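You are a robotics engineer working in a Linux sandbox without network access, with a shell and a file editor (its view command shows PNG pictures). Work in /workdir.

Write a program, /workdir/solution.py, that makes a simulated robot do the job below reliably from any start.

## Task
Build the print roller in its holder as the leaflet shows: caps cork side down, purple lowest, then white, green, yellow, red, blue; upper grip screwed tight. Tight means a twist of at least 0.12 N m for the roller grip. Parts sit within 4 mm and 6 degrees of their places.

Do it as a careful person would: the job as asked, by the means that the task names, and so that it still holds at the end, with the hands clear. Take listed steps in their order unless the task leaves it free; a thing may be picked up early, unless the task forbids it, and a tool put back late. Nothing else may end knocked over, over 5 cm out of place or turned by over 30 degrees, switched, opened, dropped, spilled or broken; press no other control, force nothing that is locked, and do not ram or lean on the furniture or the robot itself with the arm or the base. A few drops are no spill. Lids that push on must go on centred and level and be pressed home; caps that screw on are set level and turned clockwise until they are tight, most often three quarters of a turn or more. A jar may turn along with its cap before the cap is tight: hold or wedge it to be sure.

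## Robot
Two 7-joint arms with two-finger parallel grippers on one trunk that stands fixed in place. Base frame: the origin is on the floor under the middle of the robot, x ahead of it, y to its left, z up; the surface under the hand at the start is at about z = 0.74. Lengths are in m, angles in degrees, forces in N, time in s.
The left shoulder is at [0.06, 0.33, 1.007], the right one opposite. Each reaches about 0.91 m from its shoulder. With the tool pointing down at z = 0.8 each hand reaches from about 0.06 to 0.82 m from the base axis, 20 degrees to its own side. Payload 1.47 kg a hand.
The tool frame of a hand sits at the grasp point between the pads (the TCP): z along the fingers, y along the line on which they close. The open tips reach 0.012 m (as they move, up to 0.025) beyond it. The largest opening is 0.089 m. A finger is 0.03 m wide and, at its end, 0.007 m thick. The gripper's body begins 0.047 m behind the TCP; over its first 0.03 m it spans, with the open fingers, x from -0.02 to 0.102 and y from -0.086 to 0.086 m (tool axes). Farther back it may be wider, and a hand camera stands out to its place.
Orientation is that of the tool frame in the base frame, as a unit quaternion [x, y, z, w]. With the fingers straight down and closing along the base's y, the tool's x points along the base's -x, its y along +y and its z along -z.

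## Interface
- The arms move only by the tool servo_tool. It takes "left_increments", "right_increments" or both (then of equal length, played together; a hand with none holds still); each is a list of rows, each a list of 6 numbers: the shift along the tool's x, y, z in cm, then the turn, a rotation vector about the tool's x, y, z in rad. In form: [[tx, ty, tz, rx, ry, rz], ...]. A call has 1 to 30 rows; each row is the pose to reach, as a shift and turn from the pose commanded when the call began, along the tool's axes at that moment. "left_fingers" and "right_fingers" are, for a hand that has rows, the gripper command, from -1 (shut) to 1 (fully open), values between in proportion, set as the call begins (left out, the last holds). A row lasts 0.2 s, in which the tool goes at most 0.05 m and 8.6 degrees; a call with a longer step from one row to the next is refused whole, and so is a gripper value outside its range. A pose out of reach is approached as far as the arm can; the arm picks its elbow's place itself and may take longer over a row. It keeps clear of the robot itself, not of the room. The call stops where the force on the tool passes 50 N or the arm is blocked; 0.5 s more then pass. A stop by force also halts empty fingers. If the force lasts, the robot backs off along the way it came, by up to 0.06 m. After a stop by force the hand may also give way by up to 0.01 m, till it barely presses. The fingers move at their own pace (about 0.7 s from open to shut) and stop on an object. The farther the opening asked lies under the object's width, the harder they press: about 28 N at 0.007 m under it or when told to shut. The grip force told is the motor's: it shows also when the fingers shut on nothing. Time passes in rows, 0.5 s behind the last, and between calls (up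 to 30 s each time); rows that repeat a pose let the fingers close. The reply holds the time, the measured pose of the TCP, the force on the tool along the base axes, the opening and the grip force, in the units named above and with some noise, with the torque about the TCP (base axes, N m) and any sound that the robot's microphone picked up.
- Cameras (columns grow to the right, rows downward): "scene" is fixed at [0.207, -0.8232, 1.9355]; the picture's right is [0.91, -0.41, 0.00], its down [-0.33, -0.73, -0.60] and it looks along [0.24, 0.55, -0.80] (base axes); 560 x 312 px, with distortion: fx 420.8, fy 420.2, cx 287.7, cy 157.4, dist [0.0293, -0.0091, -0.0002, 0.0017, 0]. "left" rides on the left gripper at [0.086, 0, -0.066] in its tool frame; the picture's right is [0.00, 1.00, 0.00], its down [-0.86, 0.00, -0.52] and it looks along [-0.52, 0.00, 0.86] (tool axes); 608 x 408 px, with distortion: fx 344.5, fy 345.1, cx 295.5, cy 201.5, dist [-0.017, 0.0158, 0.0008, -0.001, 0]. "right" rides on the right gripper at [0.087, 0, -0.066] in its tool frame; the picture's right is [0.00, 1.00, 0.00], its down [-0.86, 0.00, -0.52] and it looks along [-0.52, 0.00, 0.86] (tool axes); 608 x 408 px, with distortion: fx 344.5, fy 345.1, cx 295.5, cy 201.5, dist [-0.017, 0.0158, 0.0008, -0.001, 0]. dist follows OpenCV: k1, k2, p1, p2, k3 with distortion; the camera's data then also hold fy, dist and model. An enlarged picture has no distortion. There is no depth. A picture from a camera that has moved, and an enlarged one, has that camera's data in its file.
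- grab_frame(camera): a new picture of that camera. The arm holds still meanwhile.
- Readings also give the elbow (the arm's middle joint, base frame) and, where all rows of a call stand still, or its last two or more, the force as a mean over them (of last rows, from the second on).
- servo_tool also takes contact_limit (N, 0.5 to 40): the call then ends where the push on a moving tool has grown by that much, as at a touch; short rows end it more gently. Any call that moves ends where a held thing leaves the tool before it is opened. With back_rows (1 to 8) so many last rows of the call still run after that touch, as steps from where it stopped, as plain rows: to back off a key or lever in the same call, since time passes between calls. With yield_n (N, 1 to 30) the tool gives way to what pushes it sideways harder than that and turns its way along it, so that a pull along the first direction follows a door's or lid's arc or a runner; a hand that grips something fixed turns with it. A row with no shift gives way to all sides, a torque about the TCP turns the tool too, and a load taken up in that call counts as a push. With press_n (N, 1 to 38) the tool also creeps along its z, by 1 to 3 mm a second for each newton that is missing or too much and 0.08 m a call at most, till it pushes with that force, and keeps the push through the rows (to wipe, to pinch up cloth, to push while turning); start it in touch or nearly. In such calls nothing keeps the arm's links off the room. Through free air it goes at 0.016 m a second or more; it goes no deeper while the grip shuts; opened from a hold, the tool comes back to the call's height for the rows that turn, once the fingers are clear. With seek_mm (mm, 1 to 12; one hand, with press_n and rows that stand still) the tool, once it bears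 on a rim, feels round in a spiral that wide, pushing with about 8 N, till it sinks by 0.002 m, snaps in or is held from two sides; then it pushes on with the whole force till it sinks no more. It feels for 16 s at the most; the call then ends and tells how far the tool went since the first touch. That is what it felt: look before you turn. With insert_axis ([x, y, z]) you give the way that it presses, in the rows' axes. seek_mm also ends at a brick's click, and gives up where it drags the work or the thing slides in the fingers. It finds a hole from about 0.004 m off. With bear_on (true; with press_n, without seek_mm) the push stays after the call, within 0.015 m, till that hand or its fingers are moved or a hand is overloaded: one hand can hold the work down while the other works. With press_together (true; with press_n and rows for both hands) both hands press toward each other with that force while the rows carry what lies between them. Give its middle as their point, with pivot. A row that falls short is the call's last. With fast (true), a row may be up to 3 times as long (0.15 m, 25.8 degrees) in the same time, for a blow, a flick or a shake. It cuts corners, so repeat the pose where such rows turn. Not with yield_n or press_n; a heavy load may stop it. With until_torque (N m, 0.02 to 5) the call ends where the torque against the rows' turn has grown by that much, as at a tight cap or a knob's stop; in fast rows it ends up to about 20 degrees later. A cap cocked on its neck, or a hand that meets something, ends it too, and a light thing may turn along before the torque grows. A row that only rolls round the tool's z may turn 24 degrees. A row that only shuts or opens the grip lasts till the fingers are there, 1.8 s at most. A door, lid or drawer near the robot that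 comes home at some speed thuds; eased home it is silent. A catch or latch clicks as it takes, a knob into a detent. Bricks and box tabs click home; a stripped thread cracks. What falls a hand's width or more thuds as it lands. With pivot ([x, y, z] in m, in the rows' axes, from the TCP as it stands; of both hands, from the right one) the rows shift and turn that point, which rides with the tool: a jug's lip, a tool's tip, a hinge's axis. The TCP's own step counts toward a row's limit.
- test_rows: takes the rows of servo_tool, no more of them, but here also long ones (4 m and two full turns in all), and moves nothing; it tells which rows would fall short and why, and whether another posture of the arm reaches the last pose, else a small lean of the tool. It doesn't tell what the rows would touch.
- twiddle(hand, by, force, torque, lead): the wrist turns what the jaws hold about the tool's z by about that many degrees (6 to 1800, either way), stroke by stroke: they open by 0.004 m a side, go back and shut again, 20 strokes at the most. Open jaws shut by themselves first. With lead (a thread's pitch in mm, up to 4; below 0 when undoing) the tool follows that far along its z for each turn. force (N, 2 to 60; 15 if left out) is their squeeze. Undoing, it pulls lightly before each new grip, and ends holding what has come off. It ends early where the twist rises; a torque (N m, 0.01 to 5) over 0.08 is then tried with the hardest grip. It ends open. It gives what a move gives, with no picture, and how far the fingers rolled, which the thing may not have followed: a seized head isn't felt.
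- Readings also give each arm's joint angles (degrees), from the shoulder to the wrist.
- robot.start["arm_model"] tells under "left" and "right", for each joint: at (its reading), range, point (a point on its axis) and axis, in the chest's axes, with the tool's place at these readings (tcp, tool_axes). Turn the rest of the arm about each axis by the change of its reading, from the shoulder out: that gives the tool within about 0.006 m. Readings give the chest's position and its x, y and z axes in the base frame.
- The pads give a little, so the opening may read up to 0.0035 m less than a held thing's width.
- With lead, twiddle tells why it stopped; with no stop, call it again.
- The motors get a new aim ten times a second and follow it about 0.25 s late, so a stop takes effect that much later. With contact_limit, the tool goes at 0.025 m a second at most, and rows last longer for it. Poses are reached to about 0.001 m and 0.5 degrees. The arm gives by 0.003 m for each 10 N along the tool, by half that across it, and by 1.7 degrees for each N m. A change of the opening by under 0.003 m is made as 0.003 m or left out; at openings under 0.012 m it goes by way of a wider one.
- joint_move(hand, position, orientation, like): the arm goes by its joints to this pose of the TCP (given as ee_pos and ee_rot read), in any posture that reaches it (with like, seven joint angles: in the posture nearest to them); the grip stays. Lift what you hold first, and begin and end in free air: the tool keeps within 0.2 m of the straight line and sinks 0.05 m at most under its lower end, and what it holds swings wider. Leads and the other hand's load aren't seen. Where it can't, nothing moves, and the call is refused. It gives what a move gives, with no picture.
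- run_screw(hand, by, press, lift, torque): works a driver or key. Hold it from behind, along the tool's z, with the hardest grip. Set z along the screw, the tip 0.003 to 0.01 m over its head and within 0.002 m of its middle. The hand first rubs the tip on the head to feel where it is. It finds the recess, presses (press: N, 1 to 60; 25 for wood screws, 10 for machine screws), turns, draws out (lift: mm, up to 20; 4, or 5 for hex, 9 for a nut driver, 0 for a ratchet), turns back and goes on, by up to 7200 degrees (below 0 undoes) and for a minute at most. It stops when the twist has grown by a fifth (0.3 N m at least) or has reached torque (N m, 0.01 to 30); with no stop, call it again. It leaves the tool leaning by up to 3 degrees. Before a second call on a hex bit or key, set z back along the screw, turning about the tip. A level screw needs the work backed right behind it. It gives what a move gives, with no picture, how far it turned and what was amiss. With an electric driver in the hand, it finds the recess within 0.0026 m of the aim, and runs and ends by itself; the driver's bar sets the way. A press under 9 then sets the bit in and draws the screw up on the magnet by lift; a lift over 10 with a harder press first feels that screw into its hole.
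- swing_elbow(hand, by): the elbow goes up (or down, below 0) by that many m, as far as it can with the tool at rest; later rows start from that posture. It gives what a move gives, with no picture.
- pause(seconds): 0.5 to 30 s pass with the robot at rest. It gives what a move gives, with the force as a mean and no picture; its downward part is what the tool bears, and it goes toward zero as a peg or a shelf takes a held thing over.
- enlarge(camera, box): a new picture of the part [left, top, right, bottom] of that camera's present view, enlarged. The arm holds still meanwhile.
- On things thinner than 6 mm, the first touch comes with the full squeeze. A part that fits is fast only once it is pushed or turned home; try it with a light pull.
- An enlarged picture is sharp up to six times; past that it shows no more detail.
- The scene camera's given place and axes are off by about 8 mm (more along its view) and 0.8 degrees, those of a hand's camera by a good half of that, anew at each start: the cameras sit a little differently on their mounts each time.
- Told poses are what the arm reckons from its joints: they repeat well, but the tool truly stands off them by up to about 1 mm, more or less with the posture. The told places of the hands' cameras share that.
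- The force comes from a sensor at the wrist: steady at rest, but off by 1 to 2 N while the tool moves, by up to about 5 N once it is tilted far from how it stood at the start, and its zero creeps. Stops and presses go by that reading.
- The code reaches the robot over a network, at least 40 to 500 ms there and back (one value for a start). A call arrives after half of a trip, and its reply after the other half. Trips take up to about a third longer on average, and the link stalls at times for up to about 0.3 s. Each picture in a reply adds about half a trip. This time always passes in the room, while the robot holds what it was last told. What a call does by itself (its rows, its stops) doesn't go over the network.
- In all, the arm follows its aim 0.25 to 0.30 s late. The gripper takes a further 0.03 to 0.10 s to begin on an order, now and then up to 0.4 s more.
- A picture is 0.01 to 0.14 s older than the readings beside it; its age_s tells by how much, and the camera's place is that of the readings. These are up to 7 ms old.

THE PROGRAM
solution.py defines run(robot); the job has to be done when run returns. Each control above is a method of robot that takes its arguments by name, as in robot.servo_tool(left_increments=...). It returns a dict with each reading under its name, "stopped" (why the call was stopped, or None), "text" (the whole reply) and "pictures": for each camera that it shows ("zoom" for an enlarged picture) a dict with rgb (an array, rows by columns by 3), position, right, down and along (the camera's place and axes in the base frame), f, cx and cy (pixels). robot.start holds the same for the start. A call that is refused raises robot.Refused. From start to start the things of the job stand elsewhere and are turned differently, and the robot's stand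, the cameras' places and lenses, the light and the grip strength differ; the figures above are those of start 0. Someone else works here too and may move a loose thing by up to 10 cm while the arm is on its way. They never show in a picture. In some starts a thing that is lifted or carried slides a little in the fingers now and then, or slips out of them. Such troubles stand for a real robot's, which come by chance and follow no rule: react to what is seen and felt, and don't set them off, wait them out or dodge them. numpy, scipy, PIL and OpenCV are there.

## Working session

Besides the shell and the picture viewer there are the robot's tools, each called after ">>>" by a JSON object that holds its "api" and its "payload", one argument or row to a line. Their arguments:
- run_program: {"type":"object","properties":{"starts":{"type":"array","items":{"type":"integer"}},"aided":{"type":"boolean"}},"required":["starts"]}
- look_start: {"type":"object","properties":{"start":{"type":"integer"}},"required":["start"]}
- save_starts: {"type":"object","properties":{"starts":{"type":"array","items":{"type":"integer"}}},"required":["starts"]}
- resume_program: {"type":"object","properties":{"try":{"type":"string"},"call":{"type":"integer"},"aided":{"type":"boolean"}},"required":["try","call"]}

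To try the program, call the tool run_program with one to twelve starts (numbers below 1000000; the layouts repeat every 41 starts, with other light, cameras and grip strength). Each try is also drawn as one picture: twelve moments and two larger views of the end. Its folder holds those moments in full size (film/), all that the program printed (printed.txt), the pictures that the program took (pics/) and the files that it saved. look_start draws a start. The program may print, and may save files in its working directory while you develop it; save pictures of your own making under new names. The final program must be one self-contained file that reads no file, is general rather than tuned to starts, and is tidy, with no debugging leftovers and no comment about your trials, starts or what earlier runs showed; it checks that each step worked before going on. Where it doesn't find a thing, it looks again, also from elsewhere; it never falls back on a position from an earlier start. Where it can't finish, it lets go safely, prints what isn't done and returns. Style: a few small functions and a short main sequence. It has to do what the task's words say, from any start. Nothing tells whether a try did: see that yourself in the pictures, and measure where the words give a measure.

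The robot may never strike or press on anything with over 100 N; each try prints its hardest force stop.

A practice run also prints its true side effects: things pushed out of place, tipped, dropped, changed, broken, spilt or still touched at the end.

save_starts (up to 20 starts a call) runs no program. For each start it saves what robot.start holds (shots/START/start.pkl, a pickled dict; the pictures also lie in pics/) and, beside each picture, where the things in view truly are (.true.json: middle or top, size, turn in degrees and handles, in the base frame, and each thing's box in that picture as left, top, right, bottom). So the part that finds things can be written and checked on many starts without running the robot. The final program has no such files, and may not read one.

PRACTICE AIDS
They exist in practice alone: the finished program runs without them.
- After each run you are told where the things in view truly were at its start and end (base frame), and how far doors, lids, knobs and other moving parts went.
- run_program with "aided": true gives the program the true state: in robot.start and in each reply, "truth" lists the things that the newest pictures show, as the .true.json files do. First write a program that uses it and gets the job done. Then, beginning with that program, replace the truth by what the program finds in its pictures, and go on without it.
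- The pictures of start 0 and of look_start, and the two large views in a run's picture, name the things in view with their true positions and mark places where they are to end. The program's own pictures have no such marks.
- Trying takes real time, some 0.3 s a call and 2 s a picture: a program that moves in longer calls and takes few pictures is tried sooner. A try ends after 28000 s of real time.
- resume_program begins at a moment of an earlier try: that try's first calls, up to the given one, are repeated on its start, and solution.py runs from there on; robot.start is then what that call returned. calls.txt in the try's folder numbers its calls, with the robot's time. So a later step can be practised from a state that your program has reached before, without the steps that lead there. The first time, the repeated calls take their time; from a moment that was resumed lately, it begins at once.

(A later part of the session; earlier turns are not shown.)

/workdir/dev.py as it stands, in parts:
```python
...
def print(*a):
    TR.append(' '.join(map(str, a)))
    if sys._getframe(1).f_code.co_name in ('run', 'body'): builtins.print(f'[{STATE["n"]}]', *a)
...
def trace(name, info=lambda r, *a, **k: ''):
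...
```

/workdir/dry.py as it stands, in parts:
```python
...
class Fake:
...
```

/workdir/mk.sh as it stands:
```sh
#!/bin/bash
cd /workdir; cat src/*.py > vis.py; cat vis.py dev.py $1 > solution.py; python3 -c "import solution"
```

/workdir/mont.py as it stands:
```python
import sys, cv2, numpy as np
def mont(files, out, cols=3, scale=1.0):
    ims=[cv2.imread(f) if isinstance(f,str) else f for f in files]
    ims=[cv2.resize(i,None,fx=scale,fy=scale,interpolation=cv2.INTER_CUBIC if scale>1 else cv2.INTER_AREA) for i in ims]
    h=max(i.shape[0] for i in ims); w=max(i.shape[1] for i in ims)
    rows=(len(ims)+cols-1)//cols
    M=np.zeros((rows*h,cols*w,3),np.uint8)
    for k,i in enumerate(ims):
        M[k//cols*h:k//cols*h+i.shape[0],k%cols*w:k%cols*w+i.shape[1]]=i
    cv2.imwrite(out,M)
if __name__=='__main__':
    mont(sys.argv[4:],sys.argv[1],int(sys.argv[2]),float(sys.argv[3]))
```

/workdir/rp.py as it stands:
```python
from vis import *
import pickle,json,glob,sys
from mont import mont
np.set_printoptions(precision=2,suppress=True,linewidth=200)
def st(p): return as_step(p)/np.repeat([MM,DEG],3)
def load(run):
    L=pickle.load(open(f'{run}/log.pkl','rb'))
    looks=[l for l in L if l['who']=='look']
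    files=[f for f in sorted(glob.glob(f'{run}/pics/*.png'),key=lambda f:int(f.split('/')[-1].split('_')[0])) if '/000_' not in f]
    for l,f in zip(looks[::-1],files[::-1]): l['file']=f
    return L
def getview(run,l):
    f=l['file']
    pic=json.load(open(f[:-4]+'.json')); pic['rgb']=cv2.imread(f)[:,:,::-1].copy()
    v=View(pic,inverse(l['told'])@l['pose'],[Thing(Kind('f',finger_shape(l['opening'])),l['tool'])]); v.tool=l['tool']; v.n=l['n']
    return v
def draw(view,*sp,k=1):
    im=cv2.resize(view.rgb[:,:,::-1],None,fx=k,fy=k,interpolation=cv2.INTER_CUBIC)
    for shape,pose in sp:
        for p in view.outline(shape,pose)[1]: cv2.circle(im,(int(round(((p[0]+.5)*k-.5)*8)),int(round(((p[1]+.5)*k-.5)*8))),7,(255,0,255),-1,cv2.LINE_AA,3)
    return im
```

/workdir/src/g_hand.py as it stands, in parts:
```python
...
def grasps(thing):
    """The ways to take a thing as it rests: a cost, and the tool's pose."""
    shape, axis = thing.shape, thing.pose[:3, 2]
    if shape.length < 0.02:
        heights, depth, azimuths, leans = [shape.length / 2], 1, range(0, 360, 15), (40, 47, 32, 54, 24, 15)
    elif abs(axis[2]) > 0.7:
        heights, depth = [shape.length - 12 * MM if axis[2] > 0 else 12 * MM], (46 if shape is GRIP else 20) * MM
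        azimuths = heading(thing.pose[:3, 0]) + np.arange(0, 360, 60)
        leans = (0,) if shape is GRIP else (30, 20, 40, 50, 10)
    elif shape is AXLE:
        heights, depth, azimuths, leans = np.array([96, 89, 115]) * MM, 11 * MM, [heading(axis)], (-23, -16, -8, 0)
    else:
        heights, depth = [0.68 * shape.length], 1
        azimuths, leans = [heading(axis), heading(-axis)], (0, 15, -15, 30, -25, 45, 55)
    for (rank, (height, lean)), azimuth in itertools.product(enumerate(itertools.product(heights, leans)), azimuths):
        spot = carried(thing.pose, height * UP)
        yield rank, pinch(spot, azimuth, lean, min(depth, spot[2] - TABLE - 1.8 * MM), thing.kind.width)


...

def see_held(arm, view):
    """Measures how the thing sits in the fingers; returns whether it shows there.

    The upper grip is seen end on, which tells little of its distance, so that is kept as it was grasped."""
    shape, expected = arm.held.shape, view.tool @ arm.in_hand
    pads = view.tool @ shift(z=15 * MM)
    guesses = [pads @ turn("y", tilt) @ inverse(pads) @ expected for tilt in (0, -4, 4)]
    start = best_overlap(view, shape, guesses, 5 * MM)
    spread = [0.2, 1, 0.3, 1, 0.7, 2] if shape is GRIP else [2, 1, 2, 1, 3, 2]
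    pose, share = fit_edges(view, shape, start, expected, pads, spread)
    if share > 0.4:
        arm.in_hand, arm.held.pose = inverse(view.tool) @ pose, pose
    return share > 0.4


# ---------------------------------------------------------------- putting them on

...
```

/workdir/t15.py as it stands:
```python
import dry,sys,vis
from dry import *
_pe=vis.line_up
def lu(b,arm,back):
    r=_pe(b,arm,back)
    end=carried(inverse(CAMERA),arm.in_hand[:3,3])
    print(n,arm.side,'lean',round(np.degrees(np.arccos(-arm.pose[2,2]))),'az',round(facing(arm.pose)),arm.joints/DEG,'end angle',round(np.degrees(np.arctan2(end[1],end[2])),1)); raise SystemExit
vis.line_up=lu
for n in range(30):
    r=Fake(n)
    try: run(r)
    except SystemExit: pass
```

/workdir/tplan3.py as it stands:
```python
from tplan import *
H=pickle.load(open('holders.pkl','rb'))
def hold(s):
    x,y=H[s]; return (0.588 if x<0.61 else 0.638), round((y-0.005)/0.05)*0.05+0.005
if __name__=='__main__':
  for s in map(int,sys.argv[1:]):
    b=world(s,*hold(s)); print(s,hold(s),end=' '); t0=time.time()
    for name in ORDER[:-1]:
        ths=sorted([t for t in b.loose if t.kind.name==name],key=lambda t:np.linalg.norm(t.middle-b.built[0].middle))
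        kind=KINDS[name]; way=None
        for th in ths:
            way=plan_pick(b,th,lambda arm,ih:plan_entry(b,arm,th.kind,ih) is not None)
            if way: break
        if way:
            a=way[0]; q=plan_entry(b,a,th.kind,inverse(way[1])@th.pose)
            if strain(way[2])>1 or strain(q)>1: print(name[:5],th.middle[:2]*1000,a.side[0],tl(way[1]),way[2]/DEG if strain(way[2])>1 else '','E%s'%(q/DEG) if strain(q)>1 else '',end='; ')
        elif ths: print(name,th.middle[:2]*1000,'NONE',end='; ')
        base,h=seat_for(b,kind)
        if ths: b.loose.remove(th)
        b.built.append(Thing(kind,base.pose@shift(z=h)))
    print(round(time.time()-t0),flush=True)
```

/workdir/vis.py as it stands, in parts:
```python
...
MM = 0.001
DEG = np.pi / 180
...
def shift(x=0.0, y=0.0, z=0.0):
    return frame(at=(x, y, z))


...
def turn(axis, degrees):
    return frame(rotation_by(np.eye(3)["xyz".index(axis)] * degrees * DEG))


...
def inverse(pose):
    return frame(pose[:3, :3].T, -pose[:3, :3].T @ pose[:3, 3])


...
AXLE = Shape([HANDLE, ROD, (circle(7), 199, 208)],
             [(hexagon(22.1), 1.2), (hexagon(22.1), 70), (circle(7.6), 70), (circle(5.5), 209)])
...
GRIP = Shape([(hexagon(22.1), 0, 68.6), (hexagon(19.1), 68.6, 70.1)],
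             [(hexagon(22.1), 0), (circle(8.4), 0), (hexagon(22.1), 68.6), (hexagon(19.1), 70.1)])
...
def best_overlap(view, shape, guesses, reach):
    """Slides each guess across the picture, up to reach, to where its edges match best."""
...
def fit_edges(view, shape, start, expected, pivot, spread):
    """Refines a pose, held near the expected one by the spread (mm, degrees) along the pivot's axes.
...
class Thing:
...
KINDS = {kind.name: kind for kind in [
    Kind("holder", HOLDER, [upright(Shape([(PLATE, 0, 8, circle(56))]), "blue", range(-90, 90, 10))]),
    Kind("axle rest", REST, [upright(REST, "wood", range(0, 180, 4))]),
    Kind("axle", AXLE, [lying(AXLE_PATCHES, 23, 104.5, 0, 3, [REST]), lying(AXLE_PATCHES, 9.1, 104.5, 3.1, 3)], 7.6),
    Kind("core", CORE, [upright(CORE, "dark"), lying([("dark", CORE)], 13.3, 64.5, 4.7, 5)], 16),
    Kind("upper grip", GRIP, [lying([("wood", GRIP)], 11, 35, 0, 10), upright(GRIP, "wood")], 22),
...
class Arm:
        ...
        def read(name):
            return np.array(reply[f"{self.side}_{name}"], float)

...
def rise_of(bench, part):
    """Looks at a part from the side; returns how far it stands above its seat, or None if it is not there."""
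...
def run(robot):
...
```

```bash
cd /workdir && sed -i 's/\[heading(axis)\], (-23, -16, -8, 0)/[heading(axis)], (-23, -20, -12, 0)/' src/g_hand.py && ./mk.sh && python3 t15.py | awk '{print $2,$3,$4,$5,$6,$NF}' | sort | uniq -c; cat > t17.py <<'E'
import dry,sys,vis
from dry import *
_lg=vis.let_go
def lg(arm,op):
    k=len(arm.robot.notes); name=arm.held and arm.held.kind.name; j=arm.joints; _lg(arm,op)
    if len(arm.robot.notes)>k: print(name,arm.side,j/DEG,arm.joints/DEG,len(arm.robot.notes)-k)
vis.let_go=lg
run(Fake(29))
E
python3 t17.py
```

```text
     21 left lean 67 az -30 23.7
      3 left lean 67 az 30 23.7
      3 left lean 70 az -30 25.3
      3 left lean 78 az -30 29.4
upper grip right [ 55.  11. -23. 138. 162.   3.  24.] [ 31.  -9.   3. 145. 158.  -9.  27.] 2
The roller is built and its upper grip is tight.
```

```bash
cd /workdir && cat > t14.py <<'E'
from rp import *
import os
for run in sorted(glob.glob('runs/02[5-8]_start*')):
    if not os.path.exists(run+'/log.pkl'): continue
    L=load(run)
    for i,l in enumerate(L):
        if l['who']=='look' and l['held'] and l['held'][0]=='axle' and 'file' in l:
            v=getview(run,l); ih=l['held'][1]; exp=v.tool@ih; pads=v.tool@shift(z=15*MM)
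            guesses=[pads @ turn("y", tilt) @ inverse(pads) @ exp for tilt in (0, -4, 4)]
            start=best_overlap(v,AXLE,guesses,5*MM); out=[]
            for sp in ([2,1,2,1,3,2],[2,1,.5,1,1,2],[1,1,.3,1,.5,2]):
                p,s=fit_edges(v,AXLE,start,exp,pads,sp)
                out.append(f'{np.round((inverse(exp)@p)[:3,3]*1000,1)} {np.round(((inverse(v.tool)@p)[:3,3]-ih[:3,3])*1000,1)} {s:.2f}'[-24:])
            print(run[5:],' | '.join(out))
E
python3 t14.py
```

```text
025_start7 7] [-0.7 -0.3  0.2] 0.82 | 7] [-0.7 -0.3  0.2] 0.85 | 6] [-0.6 -0.3  0.1] 0.84
025_start8 4] [-0.4  0.8  0. ] 0.83 | 6] [-0.6  0.8  0.1] 0.83 | 5] [-0.5  0.8  0.1] 0.83
026_start10 5] [-0.6  1.1 -0.2] 0.68 | 8] [-0.9  1.1 -0.1] 0.69 | 7] [-0.8  1.1 -0.1] 0.69
026_start11 5] [-0.6 -0.4  0. ] 0.74 | 7] [-0.7 -0.4  0.1] 0.73 | 6] [-0.6 -0.4  0. ] 0.74
026_start12 -0. ] [0.6 0.9 2.3] 0.72 | 5] [-0.5  1.  -0.1] 0.71 | 3] [-0.4  1.  -0.1] 0.71
026_start13 3] [-0.5  0.1  3.2] 0.75 | 1] [-1.2 -0.3 -0.2] 0.66 | 9] [-1.1 -0.3 -0.4] 0.70
026_start14 9] [-0.8 -1.   0.3] 0.73 | 9] [-0.9 -0.9  0. ] 0.75 | 4] [-0.5 -2.7 -0.3] 0.69
026_start15 -0.2] [0.3 1.2 1.9] 0.73 | 5] [-0.6  1.  -0. ] 0.71 | 4] [-0.4  1.1 -0.2] 0.71
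026_start7 1] [-0.4 -0.6 -0.9] 0.82 | 3] [-1.4 -0.6 -0.3] 0.81 | 2] [-1.3 -0.6 -0.4] 0.82
026_start9 5] [-1.8 -1.1 -0.7] 0.76 | 5] [-2.7 -1.  -0.3] 0.77 | 2] [-2.4 -1.  -0.4] 0.77
028_start16 -0.7] [0.1 1.8 2.9] 0.51 | 6] [-0.5  1.9  0.3] 0.51 | 3] [-0.3  2.  -0.1] 0.53
028_start17 5] [-0.4 -1.5  0.7] 0.57 | 9] [-1.  -1.6 -0.2] 0.56 | 8] [-0.9 -1.6 -0.4] 0.57
028_start17 -1.1] [0.3 0.1 5.3] 0.71 | -2.6] [-1. -0.  6.] 0.72 | 1] [-0.1  0.  -0. ] 0.60
028_start18 7] [-1.  -3.6 -1.2] 0.58 | 9] [-2.2 -2.4 -0.8] 0.58 | 8] [-2.1 -1.4 -0.9] 0.57
```

```bash
cd /workdir && cat > t14.py <<'E'
from rp import *
import os
for run in sorted(glob.glob('runs/02[5-8]_start*')):
    if not os.path.exists(run+'/log.pkl'): continue
    L=load(run)
    for i,l in enumerate(L):
        if l['who']=='look' and l['held'] and l['held'][0]=='axle' and 'file' in l:
            v=getview(run,l); ih=l['held'][1]; exp=v.tool@ih; pads=v.tool@shift(z=15*MM)
            out=[]
            for tilt in (0,-2,2,-4,4,-6,6):
                g=pads @ turn("y", tilt) @ inverse(pads) @ exp
                start=best_overlap(v,AXLE,[g],5*MM)
                p,s=fit_edges(v,AXLE,start,exp,pads,[2,1,.5,1,1,2])
                out.append(f'{((inverse(v.tool)@p)[2,3]-ih[2,3])*1000:5.1f} {s:.2f}')
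            print(run[5:].ljust(12),' | '.join(out))
E
python3 t14.py
```

```text
025_start7     0.2 0.85 |   0.2 0.83 |   0.2 0.78 |   0.2 0.83 |   0.9 0.71 |   0.2 0.84 |   1.4 0.72
025_start8     0.1 0.83 |   0.1 0.83 |   0.1 0.83 |   0.1 0.83 |   0.1 0.83 |   0.1 0.83 |   0.1 0.83
026_start10   -0.1 0.69 |  -0.1 0.68 |  -0.1 0.73 |  -0.1 0.68 |  -0.1 0.75 |  -0.1 0.69 |  -0.1 0.75
026_start11    0.1 0.73 |   0.1 0.73 |   0.1 0.73 |   0.1 0.73 |   0.1 0.73 |   0.1 0.73 |   0.1 0.73
026_start12   -0.1 0.71 |  -0.1 0.71 |  -0.1 0.71 |  -0.1 0.70 |  -0.1 0.70 |  -0.0 0.70 |  -0.1 0.72
026_start13   -0.2 0.66 |  -0.2 0.68 |  -0.3 0.68 |  -0.2 0.67 |  -0.4 0.66 |  -0.2 0.66 |  -0.2 0.65
026_start14   -0.1 0.76 |  -0.5 0.72 |  -0.1 0.76 |   0.1 0.78 |  -0.2 0.73 |  -0.2 0.79 |  -0.2 0.73
026_start15   -0.0 0.71 |  -0.0 0.71 |  -0.0 0.71 |   0.0 0.68 |  -0.0 0.71 |  -0.0 0.71 |   0.0 0.48
026_start7    -0.3 0.81 |  -0.3 0.81 |   1.3 0.64 |  -0.3 0.81 |   1.3 0.66 |  -0.3 0.82 |   1.5 0.70
026_start9    -0.3 0.77 |  -0.3 0.76 |  -0.3 0.77 |  -1.6 0.58 |  -0.3 0.76 |  -0.3 0.77 |  -0.3 0.76
028_start16    0.3 0.51 |   0.3 0.50 |   0.5 0.53 |   0.3 0.49 |   0.5 0.53 |   0.2 0.50 |   0.4 0.55
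028_start17   -0.1 0.56 |  -0.2 0.56 |  -0.2 0.56 |  -0.2 0.56 |   7.4 0.65 |  -0.4 0.57 |   7.4 0.65
028_start17    0.0 0.60 |  -0.0 0.59 |   0.0 0.60 |  -0.1 0.61 |   6.0 0.71 |  -0.0 0.61 |   0.2 0.53
028_start18   -0.8 0.58 |  -0.9 0.57 |  -0.9 0.57 |  -0.9 0.57 |  -0.5 0.55 |  -0.9 0.57 |  -0.5 0.56
```

```bash
cd /workdir && python3 - <<'E'
p='/workdir/src/g_hand.py'; s=open(p).read()
a=s.index('def see_held(arm, view):'); b=s.index('# ---------------------------------------------------------------- putting them on')
s=s[:a]+'''def see_held(arm, view):
    """Measures how the thing sits in the fingers; returns whether it shows there.

    The axle and the grip are seen end on, which tells little of their distance: that is kept as it was grasped."""
    shape, expected = arm.held.shape, view.tool @ arm.in_hand
    pads = view.tool @ shift(z=15 * MM)
    spread = {GRIP: [0.2, 1, 0.3, 1, 0.7, 2], AXLE: [2, 1, 0.5, 1, 1, 2]}.get(shape, [2, 1, 2, 1, 3, 2])
    starts = [best_overlap(view, shape, [pads @ turn("y", tilt) @ inverse(pads) @ expected], 7 * MM) for tilt in (0, -4, 4)]
    pose, share = max((fit_edges(view, shape, start, expected, pads, spread) for start in starts), key=lambda fit: fit[1])
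    if share > 0.4:
        arm.in_hand, arm.held.pose = inverse(view.tool) @ pose, pose
    return share > 0.4


'''+s[b:]
open(p,'w').write(s)
E
./mk.sh; cat > t14.py <<'E'
from rp import *
import os,types,time
D=[]
for run in sorted(glob.glob('runs/02[5-8]_start*')):
    if not os.path.exists(run+'/log.pkl'): continue
    L=load(run)
    for i,l in enumerate(L[:-1]):
        if l['who']=='look' and l['held'] and 'file' in l and L[i+1]['who']=='see_held':
            v=getview(run,l); k=KINDS[l['held'][0]]
            arm=types.SimpleNamespace(held=Thing(k,np.eye(4)),in_hand=l['held'][1].copy())
            ok=see_held(arm,v); old=inverse(v.tool)@L[i+1]['pose']
            d=(arm.in_hand-old)[:3,3]*1000; D.append(np.linalg.norm(d))
            if np.linalg.norm(d)>0.5 and not (k.shape is GRIP and old[2,2]<-0.98): print(run[5:],l['n'],k.name,ok,np.round(d,1),np.round((arm.in_hand-l['held'][1])[:3,3]*1000,1))
print(len(D),np.median(D))
E
time python3 t14.py
```

```text
026_start10 361 upper grip True [-0.4 -0.   0.7] [-0.4  0.4 -1.3]
026_start12 63 axle True [-1.1  0.1 -2.4] [-0.5  1.  -0.1]
026_start13 83 axle True [-0.7 -0.4 -3.4] [-1.2 -0.3 -0.2]
026_start14 340 upper grip True [-0.7 -0.   0.5] [ 0.1 -0.5 -0.6]
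026_start15 63 axle True [-0.9 -0.1 -2. ] [-0.6  1.  -0. ]
026_start7 83 axle True [-1.1 -0.   0.6] [-1.4 -0.6 -0.3]
026_start9 63 axle True [-0.9  0.1  0.5] [-2.7 -1.  -0.3]
028_start16 98 axle True [-0.5  0.  -2.5] [-0.5  1.9  0.5]
028_start17 101 axle True [-1.6 -0.1  6.7] [-2.  -1.6  7.4]
028_start17 113 axle True [-1.4 -0.1  0.7] [-1. -0.  6.]
028_start18 96 axle True [-1.1  1.3  0.4] [-2.2 -2.4 -0.8]
224 0.00038777146846214887
real	0m31.354s
user	0m29.735s
sys	0m1.385s
```

```bash
cd /workdir && ./mk.sh && python3 dry.py 20 23
```

```text
20 306 8 [] [] OK
23 303 8 [] [] OK
```

>>> {"api": "run_program", "payload": {
  "starts": [16,19,20,21,22,23,24,25]
}}

```text
start 16: the program ran to its end; ended at 1932 s after 747 calls; force stops 0; side effects: none; picture: runs/029_start16/film.png
truly, at the start (base frame, m): roller axle middle [0.644, 0.208, 0.763], turned -167.0 degrees; roller core middle [0.461, 0.083, 0.804], turned 37.0 degrees; violet print cap middle [0.542, -0.304, 0.746], turned -48.0 degrees; cork ring middle [0.538, -0.085, 0.744], turned 50.0 degrees; white print cap middle [0.774, 0.319, 0.746], turned -161.0 degrees; cork ring middle [0.552, 0.295, 0.744], turned 81.0 degrees; green print cap middle [0.663, 0.059, 0.746], turned -46.0 degrees; cork ring middle [0.718, -0.175, 0.744], turned -63.0 degrees; yellow print cap middle [0.464, 0.212, 0.746], turned 162.0 degrees; cork ring middle [0.643, -0.052, 0.744], turned -153.0 degrees; red print cap middle [0.602, 0.467, 0.746], turned 151.0 degrees; cork ring middle [0.56, -0.228, 0.744], turned -141.0 degrees; blue print cap middle [0.696, -0.262, 0.746], turned 66.0 degrees; end disc middle [0.693, 0.315, 0.744], turned 130.0 degrees; roller grip middle [0.736, 0.094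, 0.751], turned 71.0 degrees; axle rest middle [0.625, 0.204, 0.749], turned -77.0 degrees
truly, at the end (base frame, m): roller axle middle [0.589, 0.055, 0.853], turned 30.0 degrees; roller core middle [0.589, 0.055, 0.882], turned 84.0 degrees; violet print cap middle [0.589, 0.055, 0.832], turned -36.0 degrees; cork ring middle [0.588, 0.056, 0.862], turned 44.0 degrees; white print cap middle [0.589, 0.055, 0.852], turned 143.0 degrees; green print cap middle [0.589, 0.055, 0.871], turned 23.0 degrees; yellow print cap middle [0.589, 0.055, 0.891], turned 144.0 degrees; cork ring middle [0.589, 0.055, 0.842], turned -156.0 degrees; red print cap middle [0.589, 0.055, 0.911], turned 83.0 degrees; cork ring middle [0.583, 0.005, 0.752], turned 172.0 degrees; blue print cap middle [0.696, -0.262, 0.746], turned 66.0 degrees; end disc middle [0.693, 0.315, 0.744], turned 130.0 degrees; roller grip middle [0.736, 0.094, 0.751], turned 71.0 degrees
[296] Setback: the right arm was stopped on its way: stopped (right hand): the held thing left the tool; the commanded pose is now the measured one.
[336] Setback: the cork ring is not in sight.
[376] Setback: the cork ring is not in sight.
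[416] Setback: the cork ring is not in sight.
[456] Setback: the cork ring is not in sight.
[496] Setback: the hands have no way to the cork ring.
[536] Setback: the cork ring is not in sight.
[576] Setback: the cork ring is not in sight.
[616] Setback: the cork ring is not in sight.
[656] Setback: the cork ring is not in sight.
[696] Setback: the cork ring is not in sight.
[736] Setback: the cork ring is not in sight.
[742] Not done: putting the cork ring on, putting the blue cap on, putting the end disc on, putting the upper grip on, tightening the upper grip.

start 19: the program ran to its end; ended at 1053 s after 437 calls; force stops 0; side effects: none; picture: runs/029_start19/film.png
truly, at the start (base frame, m): roller axle middle [0.664, 0.332, 0.763], turned -172.0 degrees; roller core middle [0.593, 0.031, 0.804], turned -12.0 degrees; violet print cap middle [0.458, 0.109, 0.746], turned 18.0 degrees; cork ring middle [0.551, -0.174, 0.744], turned -134.0 degrees; white print cap middle [0.699, 0.205, 0.746], turned -6.0 degrees; cork ring middle [0.609, 0.594, 0.744], turned -92.0 degrees; green print cap middle [0.69, -0.294, 0.746], turned 29.0 degrees; cork ring middle [0.629, -0.061, 0.744], turned 55.0 degrees; yellow print cap middle [0.423, 0.385, 0.746], turned -103.0 degrees; cork ring middle [0.449, 0.19, 0.744], turned 127.0 degrees; red print cap middle [0.671, 0.127, 0.746], turned 98.0 degrees; cork ring middle [0.728, 0.099, 0.744], turned -177.0 degrees; blue print cap middle [0.616, -0.257, 0.746], turned -75.0 degrees; end disc middle [0.649, 0.427, 0.744], turned 158.0 degrees; roller grip middle [0.709, -0.051, 0.751], turned -72.0 degrees; white bottle cap middle [0.559, -0.369, 0.746], turned 77.0 degrees
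truly, at the end (base frame, m): roller axle middle [0.589, 0.155, 0.853], turned -34.0 degrees; roller core middle [0.589, 0.156, 0.882], turned 22.0 degrees; violet print cap middle [0.589, 0.156, 0.832], turned 22.0 degrees; cork ring middle [0.589, 0.156, 0.901], turned -119.0 degrees; white print cap middle [0.589, 0.156, 0.852], turned -38.0 degrees; cork ring middle [0.589, 0.156, 0.921], turned -151.0 degrees; green print cap middle [0.589, 0.155, 0.871], turned 82.0 degrees; cork ring middle [0.589, 0.156, 0.881], turned 52.0 degrees; yellow print cap middle [0.588, 0.156, 0.891], turned -158.0 degrees; red print cap middle [0.588, 0.156, 0.911], turned -158.0 degrees; blue print cap middle [0.588, 0.156, 0.931], turned -38.0 degrees; end disc middle [0.588, 0.156, 0.941], turned 82.0 degrees; roller grip middle [0.589, 0.155, 0.982], turned -113.0 degrees
[328] Setback: the end disc is not in the fingers.
[435] The roller is built and its upper grip is tight.

start 20: the program ran to its end; ended at 995 s after 449 calls; force stops 0; side effects: none; picture: runs/029_start20/film.png
truly, at the start (base frame, m): roller axle middle [0.642, 0.147, 0.763], turned 177.0 degrees; roller core middle [0.792, -0.141, 0.804], turned 58.0 degrees; violet print cap middle [0.63, -0.118, 0.746], turned 13.0 degrees; cork ring middle [0.751, 0.051, 0.744], turned 94.0 degrees; white print cap middle [0.716, 0.218, 0.746], turned 76.0 degrees; cork ring middle [0.555, 0.024, 0.744], turned -125.0 degrees; green print cap middle [0.734, -0.361, 0.746], turned -115.0 degrees; cork ring middle [0.547, -0.273, 0.744], turned -12.0 degrees; yellow print cap middle [0.806, -0.021, 0.746], turned 28.0 degrees; cork ring middle [0.539, 0.233, 0.744], turned 77.0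 degrees; red print cap middle [0.562, 0.372, 0.746], turned 93.0 degrees; cork ring middle [0.61, -0.329, 0.744], turned 128.0 degrees; blue print cap middle [0.546, -0.055, 0.746], turned 150.0 degrees; end disc middle [0.704, 0.404, 0.744], turned -100.0 degrees; roller grip middle [0.753, -0.258, 0.751], turned 118.0 degrees; axle rest middle [0.623, 0.148, 0.749], turned -93.0 degrees
truly, at the end (base frame, m): roller axle middle [0.639, 0.005, 0.853], turned -34.0 degrees; roller core middle [0.639, 0.005, 0.882], turned 16.0 degrees; violet print cap middle [0.639, 0.005, 0.832], turned 16.0 degrees; cork ring middle [0.639, 0.005, 0.862], turned 79.0 degrees; white print cap middle [0.639, 0.005, 0.852], turned 76.0 degrees; cork ring middle [0.639, 0.005, 0.842], turned -134.0 degrees; green print cap middle [0.639, 0.005, 0.871], turned -103.0 degrees; yellow print cap middle [0.639, 0.005, 0.891], turned 17.0 degrees; cork ring middle [0.639, 0.005, 0.881], turned 47.0 degrees; red print cap middle [0.639, 0.005, 0.911], turned 75.0 degrees; blue print cap middle [0.639, 0.005, 0.931], turned 136.0 degrees; end disc middle [0.639, 0.005, 0.941], turned -164.0 degrees; roller grip middle [0.639, 0.005, 0.982], turned -113.0 degrees
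[248] Setback: the cork ring is not in the fingers.
[446] The roller is built and its upper grip is tight.

start 21: the program ran to its end; ended at 1130 s after 543 calls; force stops 0; side effects: none; picture: runs/029_start21/film.png
truly, at the start (base frame, m): roller axle middle [0.674, 0.228, 0.763], turned -175.0 degrees; roller core middle [0.729, 0.08, 0.804], turned 14.0 degrees; violet print cap middle [0.549, -0.341, 0.746], turned 130.0 degrees; cork ring middle [0.673, -0.015, 0.744], turned 110.0 degrees; white print cap middle [0.567, 0.312, 0.746], turned 129.0 degrees; cork ring middle [0.878, 0.425, 0.744], turned -27.0 degrees; green print cap middle [0.739, -0.131, 0.746], turned -160.0 degrees; cork ring middle [0.571, -0.255, 0.744], turned -137.0 degrees; yellow print cap middle [0.498, 0.148, 0.746], turned -169.0 degrees; cork ring middle [0.643, 0.13, 0.744], turned 149.0 degrees; red print cap middle [0.373, 0.309, 0.746], turned -3.0 degrees; cork ring middle [0.692, -0.317, 0.744], turned -131.0 degrees; blue print cap middle [0.509, -0.051, 0.746], turned 101.0 degrees; end disc middle [0.675, 0.355, 0.744], turned -173.0 degrees; roller grip middle [0.639, -0.119, 0.751], turned 113.0 degrees; axle rest middle [0.654, 0.226, 0.749], turned -85.0 degrees
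truly, at the end (base frame, m): roller axle middle [0.589, 0.055, 0.853], turned -34.0 degrees; roller core middle [0.589, 0.055, 0.882], turned 20.0 degrees; violet print cap middle [0.589, 0.055, 0.832], turned 140.0 degrees; cork ring middle [0.589, 0.056, 0.862], turned 110.0 degrees; white print cap middle [0.589, 0.056, 0.852], turned 80.0 degrees; cork ring middle [0.589, 0.056, 0.921], turned -59.0 degrees; green print cap middle [0.589, 0.056, 0.871], turned -160.0 degrees; cork ring middle [0.589, 0.055, 0.881], turned -110.0 degrees; yellow print cap middle [0.589, 0.056, 0.891], turned 140.0 degrees; red print cap middle [0.589, 0.056, 0.911], turned 20.0 degrees; blue print cap middle [0.589, 0.056, 0.931], turned 78.0 degrees; end disc middle [0.589, 0.056, 0.941], turned 140.0 degrees; roller grip middle [0.589, 0.055, 0.982], turned -114.0 degrees
[105] Setback: the axle does not go on.
[269] Setback: the cork ring is not in the fingers.
[539] The roller is built and its upper grip is tight.

start 22: the program ran to its end; ended at 821 s after 432 calls; force stops 0; side effects: none; picture: runs/029_start22/film.png
truly, at the start (base frame, m): roller axle middle [0.615, 0.127, 0.763], turned 168.0 degrees; roller core middle [0.59, -0.326, 0.804], turned 163.0 degrees; violet print cap middle [0.612, -0.232, 0.746], turned -147.0 degrees; cork ring middle [0.73, 0.054, 0.744], turned 49.0 degrees; white print cap middle [0.538, 0.221, 0.746], turned -66.0 degrees; cork ring middle [0.84, 0.302, 0.744], turned 47.0 degrees; green print cap middle [0.698, -0.131, 0.746], turned -137.0 degrees; cork ring middle [0.742, -0.067, 0.744], turned -96.0 degrees; yellow print cap middle [0.799, -0.004, 0.746], turned -28.0 degrees; cork ring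 middle [0.49, 0.325, 0.744], turned 66.0 degrees; red print cap middle [0.632, 0.252, 0.746], turned -13.0 degrees; cork ring middle [0.521, 0.039, 0.744], turned -76.0 degrees; blue print cap middle [0.624, -0.438, 0.746], turned -180.0 degrees; end disc middle [0.691, 0.372, 0.744], turned 120.0 degrees; roller grip middle [0.787, -0.251, 0.751], turned -100.0 degrees; axle rest middle [0.596, 0.132, 0.749], turned -102.0 degrees
truly, at the end (base frame, m): roller axle middle [0.639, 0.005, 0.853], turned -34.0 degrees; roller core middle [0.639, 0.005, 0.882], turned 147.0 degrees; violet print cap middle [0.639, 0.005, 0.832], turned -153.0 degrees; cork ring middle [0.638, 0.005, 0.881], turned 35.0 degrees; white print cap middle [0.639, 0.005, 0.852], turned -93.0 degrees; cork ring middle [0.639, 0.005, 0.921], turned 20.0 degrees; green print cap middle [0.639, 0.005, 0.871], turned -152.0 degrees; cork ring middle [0.639, 0.004, 0.862], turned -91.0 degrees; yellow print cap middle [0.639, 0.005, 0.891], turned -33.0 degrees; cork ring middle [0.639, 0.005, 0.901], turned 38.0 degrees; red print cap middle [0.639, 0.005, 0.911], turned -32.0 degrees; cork ring middle [0.639, 0.005, 0.842], turned -86.0 degrees; blue print cap middle [0.639, 0.005, 0.931], turned -153.0 degrees; end disc middle [0.639, 0.005, 0.941], turned 87.0 degrees; roller grip middle [0.639, 0.005, 0.982], turned -114.0 degrees
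[124] Setback: the cork ring is not in the fingers.
[430] The roller is built and its upper grip is tight.

start 23: the program ran to its end; ended at 850 s after 409 calls; force stops 0; side effects: none; picture: runs/029_start23/film.png
truly, at the start (base frame, m): roller axle middle [0.592, 0.23, 0.763], turned -178.0 degrees; roller core middle [0.545, -0.037, 0.804], turned -32.0 degrees; violet print cap middle [0.495, -0.357, 0.746], turned 76.0 degrees; cork ring middle [0.696, -0.104, 0.744], turned 151.0 degrees; white print cap middle [0.566, 0.343, 0.746], turned -51.0 degrees; cork ring middle [0.498, 0.085, 0.744], turned 100.0 degrees; green print cap middle [0.551, -0.12, 0.746], turned -78.0 degrees; cork ring middle [0.622, -0.323, 0.744], turned -103.0 degrees; yellow print cap middle [0.559, 0.491, 0.746], turned 25.0 degrees; cork ring middle [0.434, 0.31, 0.744], turned 126.0 degrees; red print cap middle [0.619, -0.075, 0.746], turned 87.0 degrees; cork ring middle [0.42, 0.074, 0.744], turned 125.0 degrees; blue print cap middle [0.622, -0.236, 0.746], turned 25.0 degrees; end disc middle [0.725, 0.13, 0.744], turned -118.0 degrees; roller grip middle [0.726, -0.378, 0.751], turned -161.0 degrees; axle rest middle [0.572, 0.229, 0.749], turned -88.0 degrees
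truly, at the end (base frame, m): roller axle middle [0.589, 0.055, 0.853], turned -34.0 degrees; roller core middle [0.589, 0.055, 0.882], turned 26.0 degrees; violet print cap middle [0.589, 0.055, 0.832], turned 87.0 degrees; cork ring middle [0.589, 0.056, 0.881], turned 174.0 degrees; white print cap middle [0.589, 0.055, 0.852], turned -93.0 degrees; cork ring middle [0.589, 0.055, 0.842], turned 99.0 degrees; green print cap middle [0.589, 0.055, 0.871], turned -94.0 degrees; yellow print cap middle [0.588, 0.055, 0.891], turned -34.0 degrees; cork ring middle [0.588, 0.055, 0.901], turned 72.0 degrees; red print cap middle [0.589, 0.056, 0.911], turned 85.0 degrees; cork ring middle [0.589, 0.055, 0.862], turned 120.0 degrees; blue print cap middle [0.589, 0.055, 0.931], turned 26.0 degrees; end disc middle [0.589, 0.055, 0.941], turned -157.0 degrees; roller grip middle [0.589, 0.055, 0.982], turned -114.0 degrees
[405] The roller is built and its upper grip is tight.

start 24: the program ran to its end; ended at 857 s after 434 calls; force stops 0; side effects: none; picture: runs/029_start24/film.png
truly, at the start (base frame, m): roller axle middle [0.622, 0.266, 0.763], turned -178.0 degrees; roller core middle [0.542, -0.3, 0.804], turned -27.0 degrees; violet print cap middle [0.562, -0.108, 0.746], turned -67.0 degrees; cork ring middle [0.625, -0.039, 0.744], turned -63.0 degrees; white print cap middle [0.802, 0.142, 0.746], turned 46.0 degrees; cork ring middle [0.616, 0.334, 0.744], turned 123.0 degrees; green print cap middle [0.75, -0.023, 0.746], turned 49.0 degrees; cork ring middle [0.747, -0.115, 0.744], turned 81.0 degrees; yellow print cap middle [0.528, 0.066, 0.746], turned -91.0 degrees; cork ring middle [0.519, 0.129, 0.744], turned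 50.0 degrees; red print cap middle [0.727, 0.068, 0.746], turned -156.0 degrees; cork ring middle [0.557, -0.009, 0.744], turned 170.0 degrees; blue print cap middle [0.59, -0.219, 0.746], turned 38.0 degrees; end disc middle [0.512, 0.487, 0.744], turned 118.0 degrees; roller grip middle [0.773, -0.25, 0.751], turned 43.0 degrees; axle rest middle [0.603, 0.265, 0.749], turned -88.0 degrees
truly, at the end (base frame, m): roller axle middle [0.639, 0.105, 0.853], turned -34.0 degrees; roller core middle [0.639, 0.105, 0.882], turned 26.0 degrees; violet print cap middle [0.639, 0.105, 0.832], turned -94.0 degrees; cork ring middle [0.639, 0.106, 0.881], turned -72.0 degrees; white print cap middle [0.639, 0.106, 0.852], turned 26.0 degrees; cork ring middle [0.639, 0.106, 0.901], turned 102.0 degrees; green print cap middle [0.64, 0.105, 0.871], turned 26.0 degrees; cork ring middle [0.64, 0.105, 0.921], turned 105.0 degrees; yellow print cap middle [0.639, 0.106, 0.891], turned -94.0 degrees; cork ring middle [0.639, 0.105, 0.842], turned 47.0 degrees; red print cap middle [0.639, 0.106, 0.911], turned -154.0 degrees; cork ring middle [0.639, 0.105, 0.862], turned 164.0 degrees; blue print cap middle [0.639, 0.106, 0.931], turned 86.0 degrees; end disc middle [0.639, 0.106, 0.941], turned 86.0 degrees; roller grip middle [0.639, 0.105, 0.982], turned -114.0 degrees
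[430] The roller is built and its upper grip is tight.

start 25: the program ran to its end; ended at 996 s after 426 calls; force stops 0; side effects: none; picture: runs/029_start25/film.png
truly, at the start (base frame, m): roller axle middle [0.634, 0.134, 0.763], turned -160.0 degrees; roller core middle [0.7, 0.017, 0.804], turned -123.0 degrees; violet print cap middle [0.515, -0.231, 0.746], turned -176.0 degrees; cork ring middle [0.483, 0.054, 0.744], turned -105.0 degrees; white print cap middle [0.341, 0.15, 0.746], turned 147.0 degrees; cork ring middle [0.743, 0.267, 0.744], turned 173.0 degrees; green print cap middle [0.589, -0.227, 0.746], turned -101.0 degrees; cork ring middle [0.739, -0.464, 0.744], turned -84.0 degrees; yellow print cap middle [0.51, 0.423, 0.746], turned 37.0 degrees; cork ring middle [0.566, 0.236, 0.744], turned -125.0 degrees; red print cap middle [0.436, -0.025, 0.746], turned 172.0 degrees; cork ring middle [0.516, -0.116, 0.744], turned -159.0 degrees; blue print cap middle [0.638, -0.304, 0.746], turned 93.0 degrees; end disc middle [0.837, 0.344, 0.744], turned -125.0 degrees; roller grip middle [0.713, -0.08, 0.751], turned -88.0 degrees; axle rest middle [0.615, 0.128, 0.749], turned -70.0 degrees
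truly, at the end (base frame, m): roller axle middle [0.589, -0.045, 0.853], turned -34.0 degrees; roller core middle [0.589, -0.045, 0.882], turned -148.0 degrees; violet print cap middle [0.589, -0.045, 0.832], turned -150.0 degrees; cork ring middle [0.589, -0.045, 0.862], turned -103.0 degrees; white print cap middle [0.589, -0.044, 0.852], turned 93.0 degrees; cork ring middle [0.589, -0.045, 0.901], turned 135.0 degrees; green print cap middle [0.589, -0.045, 0.871], turned -88.0 degrees; yellow print cap middle [0.589, -0.045, 0.891], turned -28.0 degrees; cork ring middle [0.589, -0.044, 0.881], turned -153.0 degrees; red print cap middle [0.589, -0.045, 0.911], turned -151.0 degrees; blue print cap middle [0.589, -0.045, 0.931], turned 93.0 degrees; end disc middle [0.589, -0.045, 0.941], turned -148.0 degrees; roller grip middle [0.589, -0.045, 0.982], turned -134.0 degrees
[422] The roller is built and its upper grip is tight.
```

```bash
cd /workdir; python3 - <<'E'
import glob,re
for f in sorted(glob.glob('runs/029_*/trace.txt')):
    L=open(f).read().split('\n'); on=False; out=[]
    for l in L:
        if l.startswith('== '): on=l.startswith('== axle')
        if on and re.search('see_held|see_base|^line_up|rock|^lower|^rise_of.*float|set_down',l):
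            l=re.sub(r'#\d+|\[\d+-\d+\] t=\d+ cpu=[\d.]+|array|fit |share |np.float64','',l); l=re.sub(r'\s+',' ',l)
            if 'line_up' in l: l=l[:l.find(']')]
            if 'see_held' in l and out and 'see_held' in out[-1]: continue
            out.append(l)
    print(f[5:16],' |'.join(out))
E
for f in runs/029_*/trace.txt; do echo $f $(awk '/^==/{n=$2" "$3} /Arm.rock/{printf "%s; ", n}' $f) $(grep -E "Arm.weigh|start_thread" $f | awk '{printf "%s ", $NF}'); done; grep -h -B3 -A1 "left the tool" runs/029_*/trace.txt | cut -c1-150
```

```text
029_start16  see_base 0.92 [-2.2 -1.1 -0.3 0. 0. -0. ] |line_up (0, 'az 30 lean 67', ([ 41.8, 26.7, 7.3, 112.8, -85.1, 68. , 135.2 |lower (True, ([ 0.7, 0. , -0.5]), 'z 851.0', 'lag -0.3') |rise_of ('axle', (0.7))
029_start19  see_base 0.96 [-0.4 0.2 -0.3 -0. 0. -0.1] |line_up (0, 'az -30 lean 67', ([ 2.1, 25.9, 4.6, 147.1, -24.5, -59.6, 1.4 |lower (True, ([-0.1, -0.1, 1.5]), 'z 851.8', 'lag -0.4') |rise_of ('axle', (1.0))
029_start20  see_base 0.97 [-0.9 0.7 -0. -0. -0. -0. ] |line_up (0, 'az -29 lean 67', ([ 22.3, 34.7, 8.1, 127.6, 1.5, -49.4, -4.5 |Arm.rock  |lower (True, ([2.3, 4.4, 1. ]), 'z 853.3', 'lag 1.1') |rise_of ('axle', (1.6))
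029_start21  see_base 0.95 [-2. 1.2 -0.5 -0. 0. 0. ] |line_up (0, 'az -31 lean 69', ([ 16.4, 30.5, 9.4, 141.8, -4.2, -61.1, -5.4 |Arm.rock  |Arm.rock  |lower (False, ([-0.2, -0.1, -1.1]), 'z 901.8', 'lag 0.0') | see_base 0.98 [ 0.3 0. -0.2 -0. 0. 0. ] |line_up (1.5, 'az -31 lean 70', ([ 16.5, 31. , 9.2, 141.8, -4.4, -61.9, -4.7 |Arm.rock  |Arm.rock  |lower (False, ([ 0. , -0.1, -1.7]), 'z 901.4', 'lag 0.0') | see_base 0.98 [-0. -0.3 -0.2 -0. -0. 0. ] |line_up (-1.5, 'az -30 lean 71', ([ 17.1, 32.2, 8.9, 141. , -4. , -63.6, -4.7 |Arm.rock  |Arm.rock  |lower (False, ([-0.2, 0.2, -1.4]), 'z 900.7', 'lag 0.0') |set_down [579.5 419.9 749.1] | see_base 0.97 [ 0. 0.2 0.1 -0. -0. 0. ] |line_up (0, 'az -30 lean 70', ([ 16.8, 32.4, 9.2, 141.7, -3.9, -63.7, -4.6 |Arm.rock  |Arm.rock  |lower (False, ([-0.2, 0.1, -1.3]), 'z 889.2', 'lag -0.2') | see_base 0.97 [-0.2 -0.2 0.1 -0. -0. 0. ] |line_up (1.5, 'az -30 lean 70', ([ 16.8, 32.3, 9. , 142.2, -3.9, -63.9, -5.1 |Arm.rock  |lower (True, ([ 0.7, -0.2, 0.7]), 'z 844.2', 'lag 1.2') |rise_of ('axle', (1.2))
029_start22  see_base 0.94 [-1.2 -0.5 -0.6 -0. 0. -0.2] |line_up (0, 'az -31 lean 67', ([ 22.3, 34.8, 7.6, 127.5, 0.1, -49.3, -5.1 |lower (True, ([-1.1, -0.6, -1.1]), 'z 851.3', 'lag -0.3') |rise_of ('axle', (1.4))
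029_start23  see_base 0.98 [-0.3 0.9 0.2 0. -0. -0.1] |line_up (0, 'az -30 lean 67', ([ 17.6, 28. , 8.5, 141.9, -3.4, -56.3, -3.7 |lower (True, ([-0.2, 0.3, -0.4]), 'z 853.2', 'lag 0.1') |rise_of ('axle', (0.8))
029_start24  see_base 0.96 [ 0.3 0.8 0.2 -0. -0. 0. ] |line_up (0, 'az -30 lean 67', ([ 2.6, 31.5, 12.4, 135.8, -16.1, -52.2, -2.7 |lower (True, ([-1. , -1.3, 3.4]), 'z 851.1', 'lag 1.9') |rise_of ('axle', (1.2))
029_start25  see_base 0.95 [-2.7 -0.6 -0.5 0. 0. -0.2] |line_up (0, 'az -30 lean 67', ([ 34.4, 33.3, 6.6, 130.2, 13.5, -51.5, -7.8 |lower (True, ([-0.1, 0.6, -0.1]), 'z 852.4', 'lag -0.2') |rise_of ('axle', (1.2))
runs/029_start16/trace.txt core at;
runs/029_start19/trace.txt core at; -0.7 0.6 True
runs/029_start20/trace.txt axle at; core at; red cap; 1.1 2.2 True
runs/029_start21/trace.txt axle at; axle at; axle at; axle at; axle at; axle at; axle at; axle at; axle at; core at; blue cap; 0.5 1.9 True
runs/029_start22/trace.txt 0.3 1.2 True
runs/029_start23/trace.txt core at; core at; core at; core at; -0.1 1.3 True
runs/029_start24/trace.txt core at; -0.2 0.8 True
runs/029_start25/trace.txt blue cap; 0.1 1.6 True
plan_pick [287-287] t=643 cpu=0.1 ('cork ring', ('right', 'az 15 lean 40', array([  4.4,  12.9,   3.4, 153.6,  -9.1, -26.6,   2.1])))
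   fit pick #291 share 0.84 [ 0.3 -0.2  0.4 -0.  -0.  -0.1]
pick [287-295] t=660 cpu=0.2 (array([ 560.8, -227.8,  744.2]), 'opening 30.9')
  ! 296 joint_move stopped (right hand): the held thing left the tool; the commanded pose is now the measured ['heard: thud']
line_up [295-296] RAISED Trouble('the right arm was stopped on its way: stopped (right hand): the held thing left the tool; the commanded pose is now 
Setback: the right arm was stopped on its way: stopped (right hand): the held thing left the tool; the commanded pose is now the measured one.
   fit rise_of #302 share 0.56 [0.5 0.1 0.4 0.  0.6 0.3]
```

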